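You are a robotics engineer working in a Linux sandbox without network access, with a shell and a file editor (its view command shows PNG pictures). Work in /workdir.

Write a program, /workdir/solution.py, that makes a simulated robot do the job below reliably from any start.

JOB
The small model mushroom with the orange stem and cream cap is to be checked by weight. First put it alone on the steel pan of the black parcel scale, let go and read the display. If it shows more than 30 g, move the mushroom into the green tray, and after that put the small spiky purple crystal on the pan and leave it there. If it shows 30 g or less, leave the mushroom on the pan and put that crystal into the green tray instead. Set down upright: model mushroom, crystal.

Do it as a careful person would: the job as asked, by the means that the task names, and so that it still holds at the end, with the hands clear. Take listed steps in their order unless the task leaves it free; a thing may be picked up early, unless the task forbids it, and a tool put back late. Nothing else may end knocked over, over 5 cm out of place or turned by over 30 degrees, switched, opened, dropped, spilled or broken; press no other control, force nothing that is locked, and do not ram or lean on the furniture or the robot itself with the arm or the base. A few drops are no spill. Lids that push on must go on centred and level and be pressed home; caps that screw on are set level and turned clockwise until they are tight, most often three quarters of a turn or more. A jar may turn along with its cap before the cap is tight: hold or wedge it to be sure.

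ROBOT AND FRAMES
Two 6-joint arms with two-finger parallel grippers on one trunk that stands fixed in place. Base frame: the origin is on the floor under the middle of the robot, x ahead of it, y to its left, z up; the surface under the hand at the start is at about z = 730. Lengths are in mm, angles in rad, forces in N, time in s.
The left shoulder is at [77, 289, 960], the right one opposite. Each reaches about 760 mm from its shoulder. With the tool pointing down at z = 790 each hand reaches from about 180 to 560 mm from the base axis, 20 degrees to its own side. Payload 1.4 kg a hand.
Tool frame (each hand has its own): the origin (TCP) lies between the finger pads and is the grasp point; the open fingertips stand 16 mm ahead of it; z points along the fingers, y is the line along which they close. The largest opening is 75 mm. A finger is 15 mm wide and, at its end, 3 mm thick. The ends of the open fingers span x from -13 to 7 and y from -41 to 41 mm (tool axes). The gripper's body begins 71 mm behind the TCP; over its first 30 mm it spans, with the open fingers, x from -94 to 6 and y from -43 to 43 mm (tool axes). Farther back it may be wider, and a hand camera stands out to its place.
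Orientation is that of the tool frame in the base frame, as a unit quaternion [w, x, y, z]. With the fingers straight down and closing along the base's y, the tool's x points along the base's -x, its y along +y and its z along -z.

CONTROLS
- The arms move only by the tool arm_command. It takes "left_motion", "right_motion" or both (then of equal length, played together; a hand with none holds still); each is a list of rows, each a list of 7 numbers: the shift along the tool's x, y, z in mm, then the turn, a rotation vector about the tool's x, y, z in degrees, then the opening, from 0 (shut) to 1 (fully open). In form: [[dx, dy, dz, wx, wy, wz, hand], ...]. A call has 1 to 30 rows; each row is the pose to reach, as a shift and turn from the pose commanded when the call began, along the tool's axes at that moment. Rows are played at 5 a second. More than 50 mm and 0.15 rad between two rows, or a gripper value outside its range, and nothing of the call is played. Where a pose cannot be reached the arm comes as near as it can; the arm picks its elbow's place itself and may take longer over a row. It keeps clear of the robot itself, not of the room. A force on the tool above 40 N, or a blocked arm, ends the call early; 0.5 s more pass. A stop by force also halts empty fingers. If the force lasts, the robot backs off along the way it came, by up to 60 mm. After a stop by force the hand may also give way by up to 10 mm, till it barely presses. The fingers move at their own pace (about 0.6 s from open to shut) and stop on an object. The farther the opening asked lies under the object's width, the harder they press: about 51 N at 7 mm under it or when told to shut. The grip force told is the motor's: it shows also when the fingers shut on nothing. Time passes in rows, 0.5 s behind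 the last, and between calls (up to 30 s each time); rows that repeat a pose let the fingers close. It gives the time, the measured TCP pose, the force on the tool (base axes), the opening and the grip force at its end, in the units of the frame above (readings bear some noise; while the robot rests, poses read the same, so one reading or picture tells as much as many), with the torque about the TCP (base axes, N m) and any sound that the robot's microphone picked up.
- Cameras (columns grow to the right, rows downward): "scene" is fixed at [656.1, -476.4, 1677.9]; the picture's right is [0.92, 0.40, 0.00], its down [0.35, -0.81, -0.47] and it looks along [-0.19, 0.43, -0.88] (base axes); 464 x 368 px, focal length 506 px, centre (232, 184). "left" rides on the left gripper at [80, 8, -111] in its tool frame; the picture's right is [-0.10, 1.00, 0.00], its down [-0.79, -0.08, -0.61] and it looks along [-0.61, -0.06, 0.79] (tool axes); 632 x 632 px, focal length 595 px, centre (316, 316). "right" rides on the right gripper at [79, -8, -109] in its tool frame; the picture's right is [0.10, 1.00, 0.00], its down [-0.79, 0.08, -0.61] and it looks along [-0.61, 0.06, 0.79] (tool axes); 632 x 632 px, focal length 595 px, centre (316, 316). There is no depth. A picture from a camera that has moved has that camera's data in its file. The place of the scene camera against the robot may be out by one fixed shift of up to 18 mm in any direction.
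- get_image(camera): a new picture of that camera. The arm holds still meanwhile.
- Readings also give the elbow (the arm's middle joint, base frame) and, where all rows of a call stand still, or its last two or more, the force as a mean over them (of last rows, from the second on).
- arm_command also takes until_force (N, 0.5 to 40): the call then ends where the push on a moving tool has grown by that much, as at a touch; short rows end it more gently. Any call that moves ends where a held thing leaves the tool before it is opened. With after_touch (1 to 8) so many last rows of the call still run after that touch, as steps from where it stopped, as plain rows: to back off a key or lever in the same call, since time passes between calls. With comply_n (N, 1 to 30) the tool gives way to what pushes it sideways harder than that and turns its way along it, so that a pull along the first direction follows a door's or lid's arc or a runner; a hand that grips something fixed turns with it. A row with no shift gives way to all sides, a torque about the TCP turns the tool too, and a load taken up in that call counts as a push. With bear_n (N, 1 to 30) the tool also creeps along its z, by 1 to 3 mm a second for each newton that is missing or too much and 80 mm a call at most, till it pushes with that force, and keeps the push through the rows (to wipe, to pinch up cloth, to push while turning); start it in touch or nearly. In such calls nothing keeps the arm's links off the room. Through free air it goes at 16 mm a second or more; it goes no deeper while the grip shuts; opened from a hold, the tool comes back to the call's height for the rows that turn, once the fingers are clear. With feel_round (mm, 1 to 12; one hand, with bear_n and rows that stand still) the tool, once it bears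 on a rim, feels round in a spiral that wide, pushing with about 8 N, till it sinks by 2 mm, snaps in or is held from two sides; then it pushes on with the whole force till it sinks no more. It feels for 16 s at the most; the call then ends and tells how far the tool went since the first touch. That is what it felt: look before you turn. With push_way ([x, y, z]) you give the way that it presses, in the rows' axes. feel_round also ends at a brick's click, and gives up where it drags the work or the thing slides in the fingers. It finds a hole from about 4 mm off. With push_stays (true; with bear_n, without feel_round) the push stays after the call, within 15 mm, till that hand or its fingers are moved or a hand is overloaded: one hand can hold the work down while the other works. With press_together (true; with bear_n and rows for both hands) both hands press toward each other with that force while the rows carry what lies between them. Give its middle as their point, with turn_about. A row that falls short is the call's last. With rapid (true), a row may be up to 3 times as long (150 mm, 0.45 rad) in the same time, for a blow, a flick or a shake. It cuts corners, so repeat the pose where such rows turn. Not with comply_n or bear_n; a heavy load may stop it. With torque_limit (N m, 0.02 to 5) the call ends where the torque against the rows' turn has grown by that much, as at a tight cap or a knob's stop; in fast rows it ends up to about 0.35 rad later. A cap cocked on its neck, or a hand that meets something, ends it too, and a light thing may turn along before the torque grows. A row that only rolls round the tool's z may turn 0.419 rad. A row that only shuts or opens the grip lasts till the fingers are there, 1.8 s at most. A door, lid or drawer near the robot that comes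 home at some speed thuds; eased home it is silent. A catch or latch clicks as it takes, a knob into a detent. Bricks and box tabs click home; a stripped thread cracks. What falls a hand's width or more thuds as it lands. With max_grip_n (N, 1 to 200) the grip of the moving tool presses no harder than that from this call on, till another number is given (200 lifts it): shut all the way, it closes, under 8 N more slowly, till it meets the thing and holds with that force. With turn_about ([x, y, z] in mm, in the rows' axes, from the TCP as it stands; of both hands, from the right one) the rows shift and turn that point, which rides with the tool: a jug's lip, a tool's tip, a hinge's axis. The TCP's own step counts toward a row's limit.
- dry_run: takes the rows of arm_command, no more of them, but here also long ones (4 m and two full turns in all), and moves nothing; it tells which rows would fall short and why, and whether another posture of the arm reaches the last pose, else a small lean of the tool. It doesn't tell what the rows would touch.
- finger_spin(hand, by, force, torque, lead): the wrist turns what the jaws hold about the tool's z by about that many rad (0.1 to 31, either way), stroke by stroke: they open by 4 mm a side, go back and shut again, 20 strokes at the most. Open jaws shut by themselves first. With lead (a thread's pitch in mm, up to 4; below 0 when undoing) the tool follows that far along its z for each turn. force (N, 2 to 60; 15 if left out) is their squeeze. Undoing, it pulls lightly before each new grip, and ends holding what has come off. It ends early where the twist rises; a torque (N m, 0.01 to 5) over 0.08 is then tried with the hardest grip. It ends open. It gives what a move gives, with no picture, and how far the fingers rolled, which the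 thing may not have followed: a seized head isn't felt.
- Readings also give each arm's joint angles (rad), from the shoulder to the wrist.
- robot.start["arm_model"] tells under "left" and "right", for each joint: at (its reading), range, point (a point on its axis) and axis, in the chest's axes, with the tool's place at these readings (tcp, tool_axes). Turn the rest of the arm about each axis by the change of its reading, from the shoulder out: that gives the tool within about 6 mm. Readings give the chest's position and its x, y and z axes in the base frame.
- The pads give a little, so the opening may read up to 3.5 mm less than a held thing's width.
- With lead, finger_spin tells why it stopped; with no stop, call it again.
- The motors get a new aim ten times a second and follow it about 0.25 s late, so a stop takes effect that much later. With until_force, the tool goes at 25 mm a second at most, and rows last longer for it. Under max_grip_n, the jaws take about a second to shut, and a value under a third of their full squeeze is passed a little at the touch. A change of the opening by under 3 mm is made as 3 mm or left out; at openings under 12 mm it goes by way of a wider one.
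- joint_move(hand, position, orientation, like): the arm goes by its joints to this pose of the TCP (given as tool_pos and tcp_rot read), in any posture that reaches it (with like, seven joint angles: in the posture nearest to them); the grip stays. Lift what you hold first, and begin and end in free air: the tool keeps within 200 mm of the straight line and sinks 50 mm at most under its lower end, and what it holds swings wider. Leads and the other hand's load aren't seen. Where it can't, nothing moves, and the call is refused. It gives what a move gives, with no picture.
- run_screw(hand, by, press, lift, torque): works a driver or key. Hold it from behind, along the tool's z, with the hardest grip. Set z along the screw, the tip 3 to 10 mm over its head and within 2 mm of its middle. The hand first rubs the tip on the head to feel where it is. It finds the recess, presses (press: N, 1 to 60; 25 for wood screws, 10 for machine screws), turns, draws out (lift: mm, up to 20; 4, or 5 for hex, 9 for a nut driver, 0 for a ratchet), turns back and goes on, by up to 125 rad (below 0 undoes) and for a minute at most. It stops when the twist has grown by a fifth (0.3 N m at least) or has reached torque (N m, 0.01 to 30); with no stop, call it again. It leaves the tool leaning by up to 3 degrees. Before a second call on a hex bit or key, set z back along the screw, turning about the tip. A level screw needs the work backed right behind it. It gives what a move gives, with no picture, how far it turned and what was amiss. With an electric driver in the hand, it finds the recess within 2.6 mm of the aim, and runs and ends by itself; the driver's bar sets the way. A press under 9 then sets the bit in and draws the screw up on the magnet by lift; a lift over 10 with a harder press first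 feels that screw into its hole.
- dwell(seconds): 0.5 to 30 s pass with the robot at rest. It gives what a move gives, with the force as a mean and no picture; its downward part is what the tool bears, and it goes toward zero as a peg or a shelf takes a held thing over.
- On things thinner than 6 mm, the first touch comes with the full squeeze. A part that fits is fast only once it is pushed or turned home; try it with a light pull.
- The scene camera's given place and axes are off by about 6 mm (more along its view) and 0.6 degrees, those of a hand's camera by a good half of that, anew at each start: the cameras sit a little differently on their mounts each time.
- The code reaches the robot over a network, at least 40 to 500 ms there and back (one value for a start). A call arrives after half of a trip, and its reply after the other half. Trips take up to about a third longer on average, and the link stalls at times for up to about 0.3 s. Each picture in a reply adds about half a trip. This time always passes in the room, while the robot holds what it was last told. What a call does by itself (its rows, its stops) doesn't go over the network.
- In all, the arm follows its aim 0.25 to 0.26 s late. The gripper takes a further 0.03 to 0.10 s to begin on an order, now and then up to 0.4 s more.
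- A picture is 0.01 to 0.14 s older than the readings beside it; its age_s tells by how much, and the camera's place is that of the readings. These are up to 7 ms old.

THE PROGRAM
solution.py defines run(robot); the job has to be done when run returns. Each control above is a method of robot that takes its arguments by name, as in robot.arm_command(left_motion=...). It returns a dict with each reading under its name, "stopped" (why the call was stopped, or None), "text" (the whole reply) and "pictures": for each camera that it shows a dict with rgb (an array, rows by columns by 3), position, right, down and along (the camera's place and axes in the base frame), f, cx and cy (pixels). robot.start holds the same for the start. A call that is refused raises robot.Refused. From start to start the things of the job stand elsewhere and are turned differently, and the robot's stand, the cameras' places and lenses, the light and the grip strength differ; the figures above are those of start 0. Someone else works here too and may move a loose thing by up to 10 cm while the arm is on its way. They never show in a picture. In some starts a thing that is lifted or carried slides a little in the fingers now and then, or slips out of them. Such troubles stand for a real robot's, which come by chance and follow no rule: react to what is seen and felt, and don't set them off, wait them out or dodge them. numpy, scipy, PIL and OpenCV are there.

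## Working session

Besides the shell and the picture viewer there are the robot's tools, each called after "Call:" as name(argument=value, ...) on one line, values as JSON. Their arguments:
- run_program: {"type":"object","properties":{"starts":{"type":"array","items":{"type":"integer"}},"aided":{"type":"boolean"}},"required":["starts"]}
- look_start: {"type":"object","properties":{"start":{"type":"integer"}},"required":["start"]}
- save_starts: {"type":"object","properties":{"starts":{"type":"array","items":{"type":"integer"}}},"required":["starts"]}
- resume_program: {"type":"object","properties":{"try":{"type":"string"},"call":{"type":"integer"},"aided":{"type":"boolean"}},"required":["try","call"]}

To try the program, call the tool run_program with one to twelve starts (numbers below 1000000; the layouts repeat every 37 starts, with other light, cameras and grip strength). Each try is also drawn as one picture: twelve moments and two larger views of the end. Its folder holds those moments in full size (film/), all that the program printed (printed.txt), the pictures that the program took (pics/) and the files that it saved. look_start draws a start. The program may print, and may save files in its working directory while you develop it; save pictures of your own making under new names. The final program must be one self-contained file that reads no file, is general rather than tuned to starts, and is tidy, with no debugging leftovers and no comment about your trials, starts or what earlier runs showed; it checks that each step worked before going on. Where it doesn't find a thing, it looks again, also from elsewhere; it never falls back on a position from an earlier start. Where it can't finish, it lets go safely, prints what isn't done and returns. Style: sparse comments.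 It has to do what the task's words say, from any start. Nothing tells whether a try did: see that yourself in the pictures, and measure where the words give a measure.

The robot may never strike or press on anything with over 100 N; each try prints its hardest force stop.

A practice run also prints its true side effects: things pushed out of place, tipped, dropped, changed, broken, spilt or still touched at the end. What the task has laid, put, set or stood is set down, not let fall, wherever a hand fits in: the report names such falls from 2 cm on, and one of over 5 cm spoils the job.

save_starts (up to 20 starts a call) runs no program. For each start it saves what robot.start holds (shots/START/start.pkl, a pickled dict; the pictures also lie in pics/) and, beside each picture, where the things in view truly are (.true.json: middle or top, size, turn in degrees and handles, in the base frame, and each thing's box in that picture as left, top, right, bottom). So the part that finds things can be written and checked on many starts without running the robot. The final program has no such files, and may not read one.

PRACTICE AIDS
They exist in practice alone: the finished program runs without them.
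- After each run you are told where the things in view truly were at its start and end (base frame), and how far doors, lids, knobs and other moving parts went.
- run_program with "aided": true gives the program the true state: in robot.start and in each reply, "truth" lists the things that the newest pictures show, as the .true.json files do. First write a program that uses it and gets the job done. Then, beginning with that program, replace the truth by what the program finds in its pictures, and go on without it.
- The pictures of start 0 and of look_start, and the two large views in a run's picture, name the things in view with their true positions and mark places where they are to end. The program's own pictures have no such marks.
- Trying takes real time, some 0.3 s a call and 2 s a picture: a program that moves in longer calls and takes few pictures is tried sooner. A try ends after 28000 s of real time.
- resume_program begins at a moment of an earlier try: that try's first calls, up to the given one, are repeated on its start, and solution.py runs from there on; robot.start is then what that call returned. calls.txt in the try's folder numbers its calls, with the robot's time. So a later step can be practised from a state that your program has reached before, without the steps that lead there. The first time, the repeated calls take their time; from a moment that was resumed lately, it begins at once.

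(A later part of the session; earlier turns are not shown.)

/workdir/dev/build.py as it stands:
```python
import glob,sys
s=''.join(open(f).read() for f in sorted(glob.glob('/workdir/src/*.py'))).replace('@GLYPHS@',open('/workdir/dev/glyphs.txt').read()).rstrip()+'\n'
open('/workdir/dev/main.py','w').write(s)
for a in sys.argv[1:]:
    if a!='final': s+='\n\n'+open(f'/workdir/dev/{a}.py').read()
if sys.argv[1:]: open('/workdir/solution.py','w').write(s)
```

Call:
run_program(starts=[160,209,207])

```text
start 160: the program ran to its end; ended at 150 s after 107 calls; force stops 0; side effects: none; picture: runs/040_start160/film.png
truly, at the start (base frame, mm): model mushroom middle [453.0, -238.0, 761.0], turned -15.0 degrees; parcel scale pan top [418.0, 90.0, 748.0], turned -90.0 degrees; finished parts tray middle [647.0, 122.0, 740.0], turned -166.0 degrees; model crystal middle [428.0, -61.0, 751.0], turned -142.0 degrees; ring diorama middle [400.0, -365.0, 829.0], turned -142.0 degrees; parcel scale tare button middle [314.0, 35.0, 749.0], slid to -0.0 (shut 0.0, open 2.0); parcel scale middle [400.0, 90.0, 739.0], turned -90.0 degrees; model cat middle [319.0, -268.0, 750.0], turned -126.0 degrees; model turtle middle [336.0, -208.0, 738.0], turned -121.0 degrees; model penguin middle [335.0, -150.0, 747.0], turned -144.0 degrees; model frog middle [400.0, -160.0, 745.0], turned -142.0 degrees; first jointed lizard sixth link middle [560.0, -248.0, 735.0], turned to -14.0 degrees (shut -30.0, open 30.0)
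truly, at the end (base frame, mm): model mushroom middle [417.0, 90.0, 779.0], turned 111.0 degrees; finished parts tray middle [649.0, 122.0, 740.0], turned -166.0 degrees; model crystal middle [648.0, 120.0, 755.0], turned -165.0 degrees; ring diorama middle [400.0, -365.0, 829.0], turned -142.0 degrees; model cat middle [319.0, -268.0, 750.0], turned -126.0 degrees; model turtle middle [336.0, -208.0, 738.0], turned -121.0 degrees; model penguin middle [335.0, -150.0, 747.0], turned -144.0 degrees
truly, parts that move: parcel scale tare button slides from 0 (shut) to 2 (open) mm: -0 at the start, -0 to -0 on the way, -0 at the end; first jointed lizard sixth link turns from -30 (shut) to 30 (open) degrees: -14 at the start, -14 to -14 on the way, -14 at the end; first jointed lizard fifth link turns from -30 (shut) to 30 (open) degrees: -22 at the start, -22 to -22 on the way, -22 at the end; first jointed lizard fourth link turns from -30 (shut) to 30 (open) degrees: -16 at the start, -16 to -16 on the way, -16 at the end; second jointed lizard sixth link turns from -30 (shut) to 30 (open) degrees: -14 at the start, -14 to -14 on the way, -14 at the end; first jointed lizard third link turns from -30 (shut) to 30 (open) degrees: 8 at the start, 8 to 8 on the way, 8 at the end; first jointed lizard second link turns from -30 (shut) to 30 (open) degrees: 18 at the start, 18 to 18 on the way, 18 at the end; second jointed lizard fifth link turns from -30 (shut) to 30 (open) degrees: -22 at the start, -22 to -22 on the way, -22 at the end
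The display shows 55 g.
Done.

start 209: the program ran to its end; ended at 239 s after 153 calls; force stops 0; side effects: none; picture: runs/040_start209/film.png
truly, at the start (base frame, mm): model mushroom middle [524.0, -195.0, 761.0], turned 145.0 degrees; parcel scale pan top [418.0, 90.0, 748.0], turned -90.0 degrees; finished parts tray middle [629.0, 124.0, 740.0], turned 131.0 degrees; model crystal middle [419.0, -52.0, 751.0], turned -38.0 degrees; ring diorama middle [400.0, -365.0, 829.0], turned -142.0 degrees; parcel scale tare button middle [314.0, 35.0, 749.0], slid to -0.0 (shut 0.0, open 2.0); parcel scale middle [400.0, 90.0, 739.0], turned -90.0 degrees; model cat middle [319.0, -268.0, 750.0], turned -126.0 degrees; model turtle middle [336.0, -208.0, 738.0], turned -121.0 degrees; model penguin middle [335.0, -150.0, 747.0], turned -144.0 degrees; model frog middle [400.0, -160.0, 745.0], turned -142.0 degrees; first jointed lizard sixth link middle [560.0, -248.0, 735.0], turned to -14.0 degrees (shut -30.0, open 30.0); ring diorama middle [720.0, -380.0, 829.0], turned -145.0 degrees; first jointed lizard fifth link middle [587.0, -236.0, 736.0], turned to -22.0 degrees (shut -30.0, open 30.0)
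truly, at the end (base frame, mm): model mushroom middle [419.0, 88.0, 779.0], turned -176.0 degrees; parcel scale pan top [418.0, 90.0, 748.0], turned -90.0 degrees; finished parts tray middle [629.0, 124.0, 740.0], turned 131.0 degrees; model crystal middle [623.0, 125.0, 755.0], turned -47.0 degrees; ring diorama middle [400.0, -365.0, 829.0], turned -142.0 degrees; model cat middle [319.0, -268.0, 750.0], turned -126.0 degrees; model turtle middle [336.0, -208.0, 738.0], turned -121.0 degrees; model penguin middle [335.0, -150.0, 747.0], turned -144.0 degrees; model frog middle [400.0, -160.0, 745.0], turned -142.0 degrees
truly, parts that move: parcel scale tare button slides from 0 (shut) to 2 (open) mm: -0 at the start, -0 to -0 on the way, -0 at the end; first jointed lizard sixth link turns from -30 (shut) to 30 (open) degrees: -14 at the start, -14 to -14 on the way, -14 at the end; first jointed lizard fifth link turns from -30 (shut) to 30 (open) degrees: -22 at the start, -22 to -22 on the way, -22 at the end; first jointed lizard fourth link turns from -30 (shut) to 30 (open) degrees: -16 at the start, -16 to -16 on the way, -16 at the end; first jointed lizard third link turns from -30 (shut) to 30 (open) degrees: 8 at the start, 8 to 8 on the way, 8 at the end; first jointed lizard second link turns from -30 (shut) to 30 (open) degrees: 18 at the start, 18 to 18 on the way, 18 at the end; second jointed lizard sixth link turns from -30 (shut) to 30 (open) degrees: -14 at the start, -14 to -14 on the way, -14 at the end; second jointed lizard fifth link turns from -30 (shut) to 30 (open) degrees: -22 at the start, -22 to -22 on the way, -22 at the end
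The display shows 55 g.
Trying again: the mushroom is not where it was.
Done.

start 207: the program ran to its end; ended at 145 s after 114 calls; force stops 0; side effects: none; picture: runs/040_start207/film.png
truly, at the start (base frame, mm): model mushroom middle [546.0, -184.0, 761.0], turned 178.0 degrees; parcel scale pan top [468.0, 140.0, 748.0], turned -90.0 degrees; finished parts tray middle [675.0, 158.0, 740.0], turned -14.0 degrees; model crystal middle [548.0, 8.0, 751.0], turned 91.0 degrees; parcel scale tare button middle [364.0, 85.0, 749.0], slid to -0.0 (shut 0.0, open 2.0); parcel scale middle [450.0, 140.0, 739.0], turned -90.0 degrees; ring diorama middle [450.0, -315.0, 829.0], turned -142.0 degrees; model cat middle [370.0, -218.0, 750.0], turned -126.0 degrees; model penguin middle [385.0, -100.0, 747.0], turned -144.0 degrees; model frog middle [450.0, -110.0, 745.0], turned -142.0 degrees; model turtle middle [386.0, -158.0, 738.0], turned -121.0 degrees
truly, at the end (base frame, mm): model mushroom middle [460.0, 143.0, 779.0], turned -121.0 degrees; finished parts tray middle [675.0, 158.0, 740.0], turned -14.0 degrees; model crystal middle [667.0, 156.0, 755.0], turned 71.0 degrees; ring diorama middle [450.0, -315.0, 829.0], turned -142.0 degrees; model cat middle [370.0, -218.0, 750.0], turned -126.0 degrees
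truly, parts that move: parcel scale tare button slides from 0 (shut) to 2 (open) mm: -0 at the start, -0 to -0 on the way, -0 at the end; first jointed lizard sixth link turns from -30 (shut) to 30 (open) degrees: -14 at the start, -14 to -14 on the way, -14 at the end; first jointed lizard fifth link turns from -30 (shut) to 30 (open) degrees: -22 at the start, -22 to -22 on the way, -22 at the end; first jointed lizard fourth link turns from -30 (shut) to 30 (open) degrees: -16 at the start, -16 to -16 on the way, -16 at the end; second jointed lizard sixth link turns from -30 (shut) to 30 (open) degrees: -14 at the start, -14 to -14 on the way, -14 at the end; first jointed lizard third link turns from -30 (shut) to 30 (open) degrees: 8 at the start, 8 to 8 on the way, 8 at the end; first jointed lizard second link turns from -30 (shut) to 30 (open) degrees: 18 at the start, 18 to 18 on the way, 18 at the end; second jointed lizard fifth link turns from -30 (shut) to 30 (open) degrees: -22 at the start, -22 to -22 on the way, -22 at the end
The display shows 55 g.
Done.
```

```bash
cd /workdir && python3 dev/build.py dbg
```

```text
(no output)
```

Call:
run_program(starts=[222,225,337,227,231,240,248])

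```text
start 222: the program ran to its end; ended at 210 s after 135 calls; force stops 0; side effects: none; picture: runs/041_start222/film.png
truly, at the start (base frame, mm): model mushroom middle [561.0, -276.0, 761.0], turned -101.0 degrees; parcel scale pan top [468.0, 40.0, 748.0], turned -90.0 degrees; finished parts tray middle [679.0, 85.0, 740.0], turned 4.0 degrees; model crystal middle [602.0, -152.0, 751.0], turned 125.0 degrees; parcel scale tare button middle [364.0, -15.0, 749.0], slid to -0.0 (shut 0.0, open 2.0); parcel scale middle [450.0, 40.0, 739.0], turned -90.0 degrees; ring diorama middle [450.0, -415.0, 829.0], turned -142.0 degrees; model cat middle [369.0, -318.0, 750.0], turned -126.0 degrees; model turtle middle [386.0, -258.0, 738.0], turned -121.0 degrees; model penguin middle [385.0, -200.0, 747.0], turned -144.0 degrees; model frog middle [450.0, -210.0, 745.0], turned -142.0 degrees
truly, at the end (base frame, mm): model mushroom middle [681.0, 85.0, 765.0], turned -6.0 degrees; parcel scale pan top [468.0, 40.0, 748.0], turned -90.0 degrees; finished parts tray middle [679.0, 85.0, 740.0], turned 4.0 degrees; model crystal middle [472.0, 44.0, 769.0], turned 149.0 degrees; ring diorama middle [450.0, -415.0, 829.0], turned -142.0 degrees; model cat middle [369.0, -318.0, 750.0], turned -126.0 degrees; model turtle middle [386.0, -258.0, 738.0], turned -121.0 degrees; model penguin middle [385.0, -200.0, 747.0], turned -144.0 degrees; model frog middle [450.0, -210.0, 745.0], turned -142.0 degrees
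truly, parts that move: parcel scale tare button slides from 0 (shut) to 2 (open) mm: -0 at the start, -0 to -0 on the way, -0 at the end; first jointed lizard sixth link turns from -30 (shut) to 30 (open) degrees: -14 at the start, -14 to -14 on the way, -14 at the end; first jointed lizard fifth link turns from -30 (shut) to 30 (open) degrees: -22 at the start, -22 to -22 on the way, -22 at the end; first jointed lizard fourth link turns from -30 (shut) to 30 (open) degrees: -16 at the start, -16 to -16 on the way, -16 at the end; first jointed lizard third link turns from -30 (shut) to 30 (open) degrees: 8 at the start, 8 to 8 on the way, 8 at the end; first jointed lizard second link turns from -30 (shut) to 30 (open) degrees: 18 at the start, 18 to 18 on the way, 18 at the end; first jointed lizard first link turns from -30 (shut) to 30 (open) degrees: 14 at the start, 14 to 14 on the way, 14 at the end; second jointed lizard sixth link turns from -30 (shut) to 30 (open) degrees: -14 at the start, -14 to -14 on the way, -14 at the end
The display shows 55 g.
Done.

start 225: the program ran to its end; ended at 227 s after 150 calls; force stops 0; side effects: none; picture: runs/041_start225/film.png
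truly, at the start (base frame, mm): model mushroom middle [532.0, -228.0, 761.0], turned -139.0 degrees; parcel scale pan top [468.0, 90.0, 748.0], turned -90.0 degrees; finished parts tray middle [664.0, 168.0, 740.0], turned -151.0 degrees; model crystal middle [374.0, -64.0, 751.0], turned -20.0 degrees; ring diorama middle [450.0, -365.0, 829.0], turned -142.0 degrees; parcel scale tare button middle [364.0, 35.0, 749.0], slid to -0.0 (shut 0.0, open 2.0); parcel scale middle [450.0, 90.0, 739.0], turned -90.0 degrees; model cat middle [369.0, -268.0, 750.0], turned -126.0 degrees; model turtle middle [386.0, -208.0, 738.0], turned -121.0 degrees; model penguin middle [385.0, -150.0, 747.0], turned -144.0 degrees; model frog middle [450.0, -160.0, 745.0], turned -142.0 degrees; first jointed lizard sixth link middle [610.0, -248.0, 735.0], turned to -14.0 degrees (shut -30.0, open 30.0); second jointed lizard sixth link middle [645.0, -280.0, 735.0], turned to -14.0 degrees (shut -30.0, open 30.0)
truly, at the end (base frame, mm): model mushroom middle [669.0, 167.0, 765.0], turned 11.0 degrees; parcel scale pan top [468.0, 90.0, 748.0], turned -90.0 degrees; finished parts tray middle [664.0, 168.0, 740.0], turned -151.0 degrees; model crystal middle [471.0, 91.0, 769.0], turned 13.0 degrees; ring diorama middle [450.0, -365.0, 829.0], turned -142.0 degrees; model cat middle [369.0, -268.0, 750.0], turned -126.0 degrees; model turtle middle [386.0, -208.0, 738.0], turned -121.0 degrees
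truly, parts that move: parcel scale tare button slides from 0 (shut) to 2 (open) mm: -0 at the start, -0 to -0 on the way, -0 at the end; first jointed lizard sixth link turns from -30 (shut) to 30 (open) degrees: -14 at the start, -14 to -14 on the way, -14 at the end; second jointed lizard sixth link turns from -30 (shut) to 30 (open) degrees: -14 at the start, -14 to -14 on the way, -14 at the end; first jointed lizard fifth link turns from -30 (shut) to 30 (open) degrees: -22 at the start, -22 to -22 on the way, -22 at the end; first jointed lizard fourth link turns from -30 (shut) to 30 (open) degrees: -16 at the start, -16 to -16 on the way, -16 at the end; first jointed lizard third link turns from -30 (shut) to 30 (open) degrees: 8 at the start, 8 to 8 on the way, 8 at the end; first jointed lizard second link turns from -30 (shut) to 30 (open) degrees: 18 at the start, 18 to 18 on the way, 18 at the end; first jointed lizard first link turns from -30 (shut) to 30 (open) degrees: 14 at the start, 14 to 14 on the way, 14 at the end
The display shows 55 g.
Trying again: the crystal is not where it was.
Done.

start 337: the program ran to its end; ended at 195 s after 142 calls; force stops 0; side effects: none; picture: runs/041_start337/film.png
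truly, at the start (base frame, mm): model mushroom middle [505.0, -232.0, 761.0], turned -160.0 degrees; parcel scale pan top [418.0, 90.0, 748.0], turned -90.0 degrees; finished parts tray middle [621.0, 33.0, 740.0], turned 134.0 degrees; model crystal middle [470.0, -121.0, 751.0], turned -19.0 degrees; parcel scale tare button middle [314.0, 35.0, 749.0], slid to -0.0 (shut 0.0, open 2.0); parcel scale middle [400.0, 90.0, 739.0], turned -90.0 degrees; ring diorama middle [400.0, -365.0, 829.0], turned -142.0 degrees; model cat middle [319.0, -268.0, 750.0], turned -126.0 degrees; model penguin middle [335.0, -150.0, 747.0], turned -144.0 degrees; model frog middle [400.0, -160.0, 745.0], turned -142.0 degrees; model turtle middle [336.0, -208.0, 738.0], turned -121.0 degrees
truly, at the end (base frame, mm): model mushroom middle [632.0, 32.0, 765.0], turned -9.0 degrees; parcel scale pan top [418.0, 90.0, 748.0], turned -90.0 degrees; finished parts tray middle [621.0, 33.0, 740.0], turned 134.0 degrees; model crystal middle [417.0, 89.0, 769.0], turned 6.0 degrees; ring diorama middle [400.0, -365.0, 829.0], turned -142.0 degrees; model cat middle [319.0, -268.0, 750.0], turned -126.0 degrees; model turtle middle [336.0, -208.0, 738.0], turned -121.0 degrees; model penguin middle [335.0, -150.0, 747.0], turned -144.0 degrees; model frog middle [400.0, -160.0, 745.0], turned -142.0 degrees
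truly, parts that move: parcel scale tare button slides from 0 (shut) to 2 (open) mm: -0 at the start, -0 to -0 on the way, -0 at the end; first jointed lizard sixth link turns from -30 (shut) to 30 (open) degrees: -14 at the start, -14 to -14 on the way, -14 at the end; first jointed lizard fifth link turns from -30 (shut) to 30 (open) degrees: -22 at the start, -22 to -22 on the way, -22 at the end; first jointed lizard fourth link turns from -30 (shut) to 30 (open) degrees: -16 at the start, -16 to -16 on the way, -16 at the end; second jointed lizard sixth link turns from -30 (shut) to 30 (open) degrees: -14 at the start, -14 to -14 on the way, -14 at the end; first jointed lizard third link turns from -30 (shut) to 30 (open) degrees: 8 at the start, 8 to 8 on the way, 8 at the end; first jointed lizard second link turns from -30 (shut) to 30 (open) degrees: 18 at the start, 18 to 18 on the way, 18 at the end; second jointed lizard fifth link turns from -30 (shut) to 30 (open) degrees: -22 at the start, -22 to -22 on the way, -22 at the end
The display shows 55 g.
Done.

start 227: the program ran to its end; ended at 190 s after 137 calls; force stops 0; side effects: none; picture: runs/041_start227/film.png
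truly, at the start (base frame, mm): model mushroom middle [563.0, -235.0, 761.0], turned -171.0 degrees; parcel scale pan top [468.0, 90.0, 748.0], turned -90.0 degrees; finished parts tray middle [655.0, 105.0, 740.0], turned 112.0 degrees; model crystal middle [416.0, -32.0, 751.0], turned 120.0 degrees; parcel scale tare button middle [364.0, 35.0, 749.0], slid to -0.0 (shut 0.0, open 2.0); parcel scale middle [450.0, 90.0, 739.0], turned -90.0 degrees; ring diorama middle [450.0, -365.0, 829.0], turned -142.0 degrees; model cat middle [370.0, -268.0, 750.0], turned -126.0 degrees; model penguin middle [385.0, -150.0, 747.0], turned -144.0 degrees; model turtle middle [386.0, -208.0, 738.0], turned -121.0 degrees; model frog middle [450.0, -160.0, 745.0], turned -142.0 degrees
truly, at the end (base frame, mm): model mushroom middle [655.0, 105.0, 765.0], turned -48.0 degrees; parcel scale pan top [468.0, 90.0, 748.0], turned -90.0 degrees; finished parts tray middle [655.0, 105.0, 740.0], turned 112.0 degrees; model crystal middle [466.0, 93.0, 769.0], turned 138.0 degrees; ring diorama middle [450.0, -365.0, 829.0], turned -142.0 degrees; model cat middle [370.0, -268.0, 750.0], turned -126.0 degrees; model turtle middle [386.0, -208.0, 738.0], turned -121.0 degrees
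truly, parts that move: parcel scale tare button slides from 0 (shut) to 2 (open) mm: -0 at the start, -0 to -0 on the way, -0 at the end; first jointed lizard sixth link turns from -30 (shut) to 30 (open) degrees: -14 at the start, -14 to -14 on the way, -14 at the end; first jointed lizard fifth link turns from -30 (shut) to 30 (open) degrees: -22 at the start, -22 to -22 on the way, -22 at the end; first jointed lizard fourth link turns from -30 (shut) to 30 (open) degrees: -16 at the start, -16 to -16 on the way, -16 at the end; first jointed lizard third link turns from -30 (shut) to 30 (open) degrees: 8 at the start, 8 to 8 on the way, 8 at the end; first jointed lizard second link turns from -30 (shut) to 30 (open) degrees: 18 at the start, 18 to 18 on the way, 18 at the end; second jointed lizard sixth link turns from -30 (shut) to 30 (open) degrees: -14 at the start, -14 to -14 on the way, -14 at the end; first jointed lizard first link turns from -30 (shut) to 30 (open) degrees: 14 at the start, 14 to 14 on the way, 14 at the end
Trying again: the right arm stopped: it fell short.
The display shows 55 g.
Done.

start 231: the program ran to its end; ended at 207 s after 150 calls; force stops 0; side effects: none; picture: runs/041_start231/film.png
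truly, at the start (base frame, mm): model mushroom middle [590.0, -227.0, 761.0], turned -32.0 degrees; parcel scale pan top [518.0, 90.0, 748.0], turned -90.0 degrees; finished parts tray middle [716.0, 47.0, 740.0], turned -14.0 degrees; model crystal middle [452.0, -79.0, 751.0], turned 13.0 degrees; parcel scale tare button middle [414.0, 35.0, 749.0], slid to -0.0 (shut 0.0, open 2.0); ring diorama middle [500.0, -365.0, 829.0], turned -142.0 degrees; parcel scale middle [500.0, 90.0, 739.0], turned -90.0 degrees; model cat middle [419.0, -268.0, 750.0], turned -126.0 degrees; model penguin middle [435.0, -150.0, 747.0], turned -144.0 degrees; model turtle middle [436.0, -208.0, 738.0], turned -121.0 degrees; model frog middle [500.0, -160.0, 745.0], turned -142.0 degrees
truly, at the end (base frame, mm): model mushroom middle [688.0, 57.0, 765.0], turned 66.0 degrees; parcel scale pan top [518.0, 90.0, 748.0], turned -90.0 degrees; finished parts tray middle [716.0, 47.0, 740.0], turned -14.0 degrees; model crystal middle [522.0, 88.0, 769.0], turned 31.0 degrees; ring diorama middle [500.0, -365.0, 829.0], turned -142.0 degrees; model cat middle [419.0, -268.0, 750.0], turned -126.0 degrees; model turtle middle [436.0, -208.0, 738.0], turned -121.0 degrees
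truly, parts that move: parcel scale tare button slides from 0 (shut) to 2 (open) mm: -0 at the start, -0 to -0 on the way, -0 at the end; first jointed lizard sixth link turns from -30 (shut) to 30 (open) degrees: -14 at the start, -14 to -14 on the way, -14 at the end; first jointed lizard fifth link turns from -30 (shut) to 30 (open) degrees: -22 at the start, -22 to -22 on the way, -22 at the end; first jointed lizard fourth link turns from -30 (shut) to 30 (open) degrees: -16 at the start, -16 to -16 on the way, -16 at the end; second jointed lizard sixth link turns from -30 (shut) to 30 (open) degrees: -14 at the start, -14 to -14 on the way, -14 at the end; first jointed lizard third link turns from -30 (shut) to 30 (open) degrees: 8 at the start, 8 to 8 on the way, 8 at the end; first jointed lizard second link turns from -30 (shut) to 30 (open) degrees: 18 at the start, 18 to 18 on the way, 18 at the end; first jointed lizard first link turns from -30 (shut) to 30 (open) degrees: 14 at the start, 14 to 14 on the way, 14 at the end
The display shows 55 g.
Trying again: the crystal is not where it was.
Done.

start 240: the program ran to its end; ended at 194 s after 141 calls; force stops 0; side effects: none; picture: runs/041_start240/film.png
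truly, at the start (base frame, mm): model mushroom middle [532.0, -269.0, 761.0], turned -105.0 degrees; parcel scale pan top [468.0, 40.0, 748.0], turned -90.0 degrees; finished parts tray middle [681.0, -18.0, 740.0], turned -14.0 degrees; model crystal middle [489.0, -135.0, 751.0], turned -45.0 degrees; parcel scale tare button middle [364.0, -15.0, 749.0], slid to -0.0 (shut 0.0, open 2.0); parcel scale middle [450.0, 40.0, 739.0], turned -90.0 degrees; ring diorama middle [450.0, -415.0, 829.0], turned -142.0 degrees; model cat middle [369.0, -318.0, 750.0], turned -126.0 degrees; model turtle middle [386.0, -258.0, 738.0], turned -121.0 degrees; model penguin middle [385.0, -200.0, 747.0], turned -144.0 degrees; model frog middle [450.0, -210.0, 745.0], turned -142.0 degrees
truly, at the end (base frame, mm): model mushroom middle [671.0, -14.0, 765.0], turned 13.0 degrees; parcel scale pan top [468.0, 40.0, 748.0], turned -90.0 degrees; finished parts tray middle [681.0, -18.0, 740.0], turned -14.0 degrees; model crystal middle [461.0, 32.0, 769.0], turned 57.0 degrees; ring diorama middle [450.0, -415.0, 829.0], turned -142.0 degrees; model cat middle [369.0, -318.0, 750.0], turned -126.0 degrees; model turtle middle [386.0, -258.0, 738.0], turned -121.0 degrees; model penguin middle [385.0, -200.0, 747.0], turned -144.0 degrees; model frog middle [450.0, -210.0, 745.0], turned -142.0 degrees
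truly, parts that move: parcel scale tare button slides from 0 (shut) to 2 (open) mm: -0 at the start, -0 to -0 on the way, -0 at the end; first jointed lizard sixth link turns from -30 (shut) to 30 (open) degrees: -14 at the start, -14 to -14 on the way, -14 at the end; first jointed lizard fifth link turns from -30 (shut) to 30 (open) degrees: -22 at the start, -22 to -22 on the way, -22 at the end; first jointed lizard fourth link turns from -30 (shut) to 30 (open) degrees: -16 at the start, -16 to -16 on the way, -16 at the end; first jointed lizard third link turns from -30 (shut) to 30 (open) degrees: 8 at the start, 8 to 8 on the way, 8 at the end; first jointed lizard second link turns from -30 (shut) to 30 (open) degrees: 18 at the start, 18 to 18 on the way, 18 at the end; second jointed lizard sixth link turns from -30 (shut) to 30 (open) degrees: -14 at the start, -14 to -14 on the way, -14 at the end; second jointed lizard fifth link turns from -30 (shut) to 30 (open) degrees: -22 at the start, -22 to -22 on the way, -22 at the end
The display shows 55 g.
Trying again: the crystal is not where it was.
Done.

start 248: the program ran to its end; ended at 261 s after 159 calls; force stops 0; side effects: none; picture: runs/041_start248/film.png
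truly, at the start (base frame, mm): model mushroom middle [653.0, -229.0, 761.0], turned -95.0 degrees; parcel scale pan top [518.0, 140.0, 748.0], turned -90.0 degrees; finished parts tray middle [681.0, 166.0, 740.0], turned 88.0 degrees; model crystal middle [530.0, 10.0, 751.0], turned 107.0 degrees; parcel scale tare button middle [414.0, 85.0, 749.0], slid to -0.0 (shut 0.0, open 2.0); parcel scale middle [500.0, 140.0, 739.0], turned -90.0 degrees; ring diorama middle [500.0, -315.0, 829.0], turned -142.0 degrees; model cat middle [419.0, -218.0, 750.0], turned -126.0 degrees; model penguin middle [435.0, -100.0, 747.0], turned -144.0 degrees; model frog middle [500.0, -110.0, 745.0], turned -142.0 degrees; model turtle middle [436.0, -158.0, 738.0], turned -121.0 degrees
truly, at the end (base frame, mm): model mushroom middle [684.0, 166.0, 765.0], turned -7.0 degrees; parcel scale pan top [518.0, 143.0, 748.0], turned -90.0 degrees; finished parts tray middle [681.0, 166.0, 740.0], turned 88.0 degrees; model crystal middle [525.0, 140.0, 769.0], turned 122.0 degrees; ring diorama middle [500.0, -315.0, 829.0], turned -142.0 degrees; model cat middle [419.0, -218.0, 750.0], turned -126.0 degrees
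truly, parts that move: parcel scale tare button slides from 0 (shut) to 2 (open) mm: -0 at the start, -0 to -0 on the way, -0 at the end; first jointed lizard sixth link turns from -30 (shut) to 30 (open) degrees: -14 at the start, -14.3 to -14 on the way, -14.3 at the end; first jointed lizard fifth link turns from -30 (shut) to 30 (open) degrees: -22 at the start, -23.1 to -22 on the way, -23.1 at the end; first jointed lizard fourth link turns from -30 (shut) to 30 (open) degrees: -16 at the start, -16.9 to -16 on the way, -16.9 at the end; first jointed lizard third link turns from -30 (shut) to 30 (open) degrees: 8 at the start, 7.9 to 8 on the way, 7.9 at the end; first jointed lizard second link turns from -30 (shut) to 30 (open) degrees: 18 at the start, 18 to 18 on the way, 18 at the end; second jointed lizard fifth link turns from -30 (shut) to 30 (open) degrees: -22 at the start, -22 to -22 on the way, -22 at the end; second jointed lizard fourth link turns from -30 (shut) to 30 (open) degrees: -16 at the start, -16 to -16 on the way, -16 at the end
The display shows 55 g.
Trying again: the mushroom is not where it was.
Trying again: the left arm stopped: it fell short.
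Done.
```

```bash
cd /workdir && for s in 227 248; do echo == $s; grep -B9 -A5 "follow TROUBLE" runs/041_start$s/log.txt | grep -v -E "candidates|survey" | cut -c1-175; n=$(grep "follow TROUBLE" runs/041_start$s/log.txt | grep -o "#[0-9]*" | tr -d '#'); grep -E "^ *$n\b" runs/041_start$s/calls.txt | cut -c1-400; done
```

```text
== 227
 37.2 #26 locate ok
 37.2 #26 cheapest_move 10.9 ('right', array([ 563.3, -229.9,  761.3,  -67.3,    0. ,   50. ]), array([466.8,  94.2, 779.3,   6.5,   0. ,  50. ]))
 37.2 #26 route [ 339.3 -386.1 1009.6  -35.9   -0.    17.5] [ 470.3 -238.8  948.3  -33.7    0.    46.8] cost [0.  0.2 1.1]
 41.7 #27 follow r to [ 531.1 -152.8  817.3  -67.3    0.    50. ] err [-0.3 -2.3  1.2 -0.  -0.5  0.3] lead [ 0.   2.7 -3.4] w 75.0
 41.7 #28 measure mushroom (array([ 512. , -247.2,  737. ]), array([0., 0.])) exp [ 564.2 -232.   730. ] true None
 41.7 #28 pick TROUBLE the mushroom is not where it was
 44.0 #29 follow TROUBLE the right arm stopped: it fell short
 44.0 #29 route [ 503.6 -177.2  892.5  -50.     0.1   48.6] [ 413.7 -363.7 1081.1   -8.2    0.    34. ] cost [29.7  0.5  0. ]
 48.3 #30 follow r to [ 272.3 -497.7 1010.   -43.     0.    20.1] err [-0.1  1.9 -2.9  0.3 -0.3 -0.1] lead [-2.2 -1.7 -0.5] w 75.0
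29 44.0 s arm_command
== 248
1 3.2 s arm_command
2 3.6 s get_image
3 6.5 s arm_command
4 6.8 s get_image
5 7.4 s get_image
6 11.2 s arm_command
7 11.5 s get_image
8 13.4 s arm_command
9 13.8 s get_image
10 16.2 s arm_command
11 16.6 s get_image
12 19.5 s arm_command
13 19.9 s get_image
14 22.0 s arm_command
15 22.3 s get_image
16 25.1 s arm_command
17 25.4 s get_image
18 28.9 s arm_command
19 32.4 s arm_command
20 32.8 s get_image
21 34.6 s arm_command
22 35.0 s get_image
23 37.5 s arm_command
24 37.8 s get_image
25 40.9 s arm_command
26 41.2 s get_image
27 44.8 s arm_command
28 45.2 s get_image
29 48.4 s arm_command
30 48.8 s get_image
31 52.6 s arm_command
32 52.9 s get_image
33 59.7 s arm_command
34 60.1 s get_image
35 62.8 s arm_command
36 63.1 s get_image
37 64.8 s arm_command
38 66.0 s arm_command
39 67.2 s arm_command
40 67.6 s get_image
41 70.7 s arm_command
42 71.0 s get_image
43 73.6 s get_image
44 74.1 s get_image
45 78.5 s arm_command
46 80.0 s arm_command
47 80.4 s get_image
48 87.0 s arm_command
49 87.3 s get_image
50 89.0 s arm_command
51 89.5 s get_image
52 90.5 s get_image
53 92.0 s arm_command
54 92.3 s get_image
55 94.1 s arm_command
56 95.1 s arm_command
57 96.2 s arm_command
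58 97.2 s arm_command
59 98.2 s arm_command
60 99.3 s arm_command
61 100.3 s arm_command
62 101.8 s arm_command
63 103.4 s arm_command
64 106.1 s arm_command
65 106.4 s get_image
66 112.0 s arm_command
67 115.5 s arm_command
68 115.9 s get_image
69 118.6 s arm_command
70 119.0 s get_image
71 123.4 s arm_command
72 123.8 s get_image
73 124.4 s get_image
74 128.6 s arm_command
75 128.9 s get_image
76 135.7 s arm_command
77 137.2 s arm_command
78 140.8 s arm_command
79 141.2 s get_image
80 145.0 s arm_command
81 145.4 s get_image
82 150.5 s arm_command
83 150.9 s get_image
84 157.1 s arm_command
85 157.4 s get_image
86 158.8 s arm_command
87 159.2 s get_image
88 159.8 s get_image
89 160.3 s get_image
90 163.6 s arm_command
91 165.0 s arm_command
92 165.3 s get_image
93 169.6 s arm_command
94 170.0 s get_image
95 170.7 s get_image
96 172.5 s arm_command
97 172.9 s get_image
98 174.3 s arm_command
99 175.4 s arm_command
100 176.5 s arm_command
101 177.6 s arm_command
102 178.6 s arm_command
103 179.7 s arm_command
104 180.7 s arm_command
105 181.8 s arm_command
106 182.9 s arm_command
107 185.0 s arm_command
108 187.4 s arm_command
109 188.9 s arm_command
110 192.9 s arm_command
111 193.2 s get_image
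112 197.6 s arm_command
113 197.9 s get_image
114 202.9 s arm_command
115 203.3 s get_image
116 208.6 s arm_command
117 209.0 s get_image
118 210.8 s arm_command
119 211.9 s arm_command
120 212.9 s arm_command
121 213.3 s get_image
122 215.2 s arm_command
123 215.5 s get_image
124 217.0 s arm_command
125 218.3 s arm_command
126 218.7 s get_image
127 219.3 s get_image
128 219.8 s get_image
129 222.7 s arm_command
130 224.2 s arm_command
131 225.5 s arm_command
132 226.7 s arm_command
133 228.0 s arm_command
134 229.3 s arm_command
135 229.6 s get_image
136 232.9 s arm_command
137 233.3 s get_image
138 234.8 s arm_command
139 236.1 s arm_command
140 237.2 s arm_command
141 237.5 s get_image
142 238.1 s get_image
143 239.5 s arm_command
144 239.9 s get_image
145 241.2 s arm_command
146 242.3 s arm_command
147 243.3 s arm_command
148 244.4 s arm_command
149 245.5 s arm_command
150 246.5 s arm_command
151 247.7 s arm_command
152 248.8 s arm_command
153 250.8 s arm_command
154 252.5 s arm_command
155 254.6 s arm_command
156 254.9 s get_image
157 259.4 s arm_command
158 259.7 s get_image
159 260.2 s get_image
```

```bash
cd /workdir && ls && wc -l src/*.py && grep -B8 -A5 "fell short" runs/041_start248/log.txt | cut -c1-170
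```

```text
dev
pics
runs
shots
solution.py
src
start0
view
  227 src/1_base.py
  454 src/2_view.py
  435 src/3_arm.py
  500 src/4_job.py
 1616 total
175.4 #99 nudge [-0.3 -0.3 -3. ] [679.8 168.5 772.1]
176.5 #100 nudge [-0.2 -0.4 -3. ] [681.7 168.  771.6]
177.6 #101 nudge [-1.2 -0.1 -3. ] [682.6 167.5 770.6]
178.6 #102 nudge [-1.6  0.1 -3. ] [684.3 167.1 768.1]
179.7 #103 nudge [-2.5  0.3 -3. ] [684.9 166.8 768.2]
180.7 #104 nudge [-2.8  0.5 -3. ] [684.7 166.  767.9]
181.8 #105 nudge [-2.7  0.9 -3. ] [684.9 166.2 768.1]
182.9 #106 nudge [0.  0.  8.7] [682.8 167.3 768.5]
185.0 #107 grip TROUBLE the left arm stopped: it fell short
185.0 #107 place TROUBLE the left arm stopped: it fell short
187.4 #108 follow l to [608.  182.5 825.  -12.1   0.5  42.7] err [-12.8   4.4 -11.5   0.1   0.   -0.5] lead [13.1 -4.5 15.4] w 57.0
188.9 #109 grip 75.0 74.9 [595.1 186.9 813.2]
188.9 #109 route [476.8 295.1 888.3   3.2   0.3  34. ] [362.9 405.7 958.4  22.    0.2  27.1] cost [0. 0. 0.]
192.9 #110 follow l to [ 272.2  497.7 1010.    43.     0.    20.1] err [-12.    4.7  -8.1   0.2  -0.1  -0.1] lead [12.9 -4.1  8.2] w 74.9
192.9 #111 survey [507.4 138.9  -0. ] [687.5 166.2   1.5] []
```

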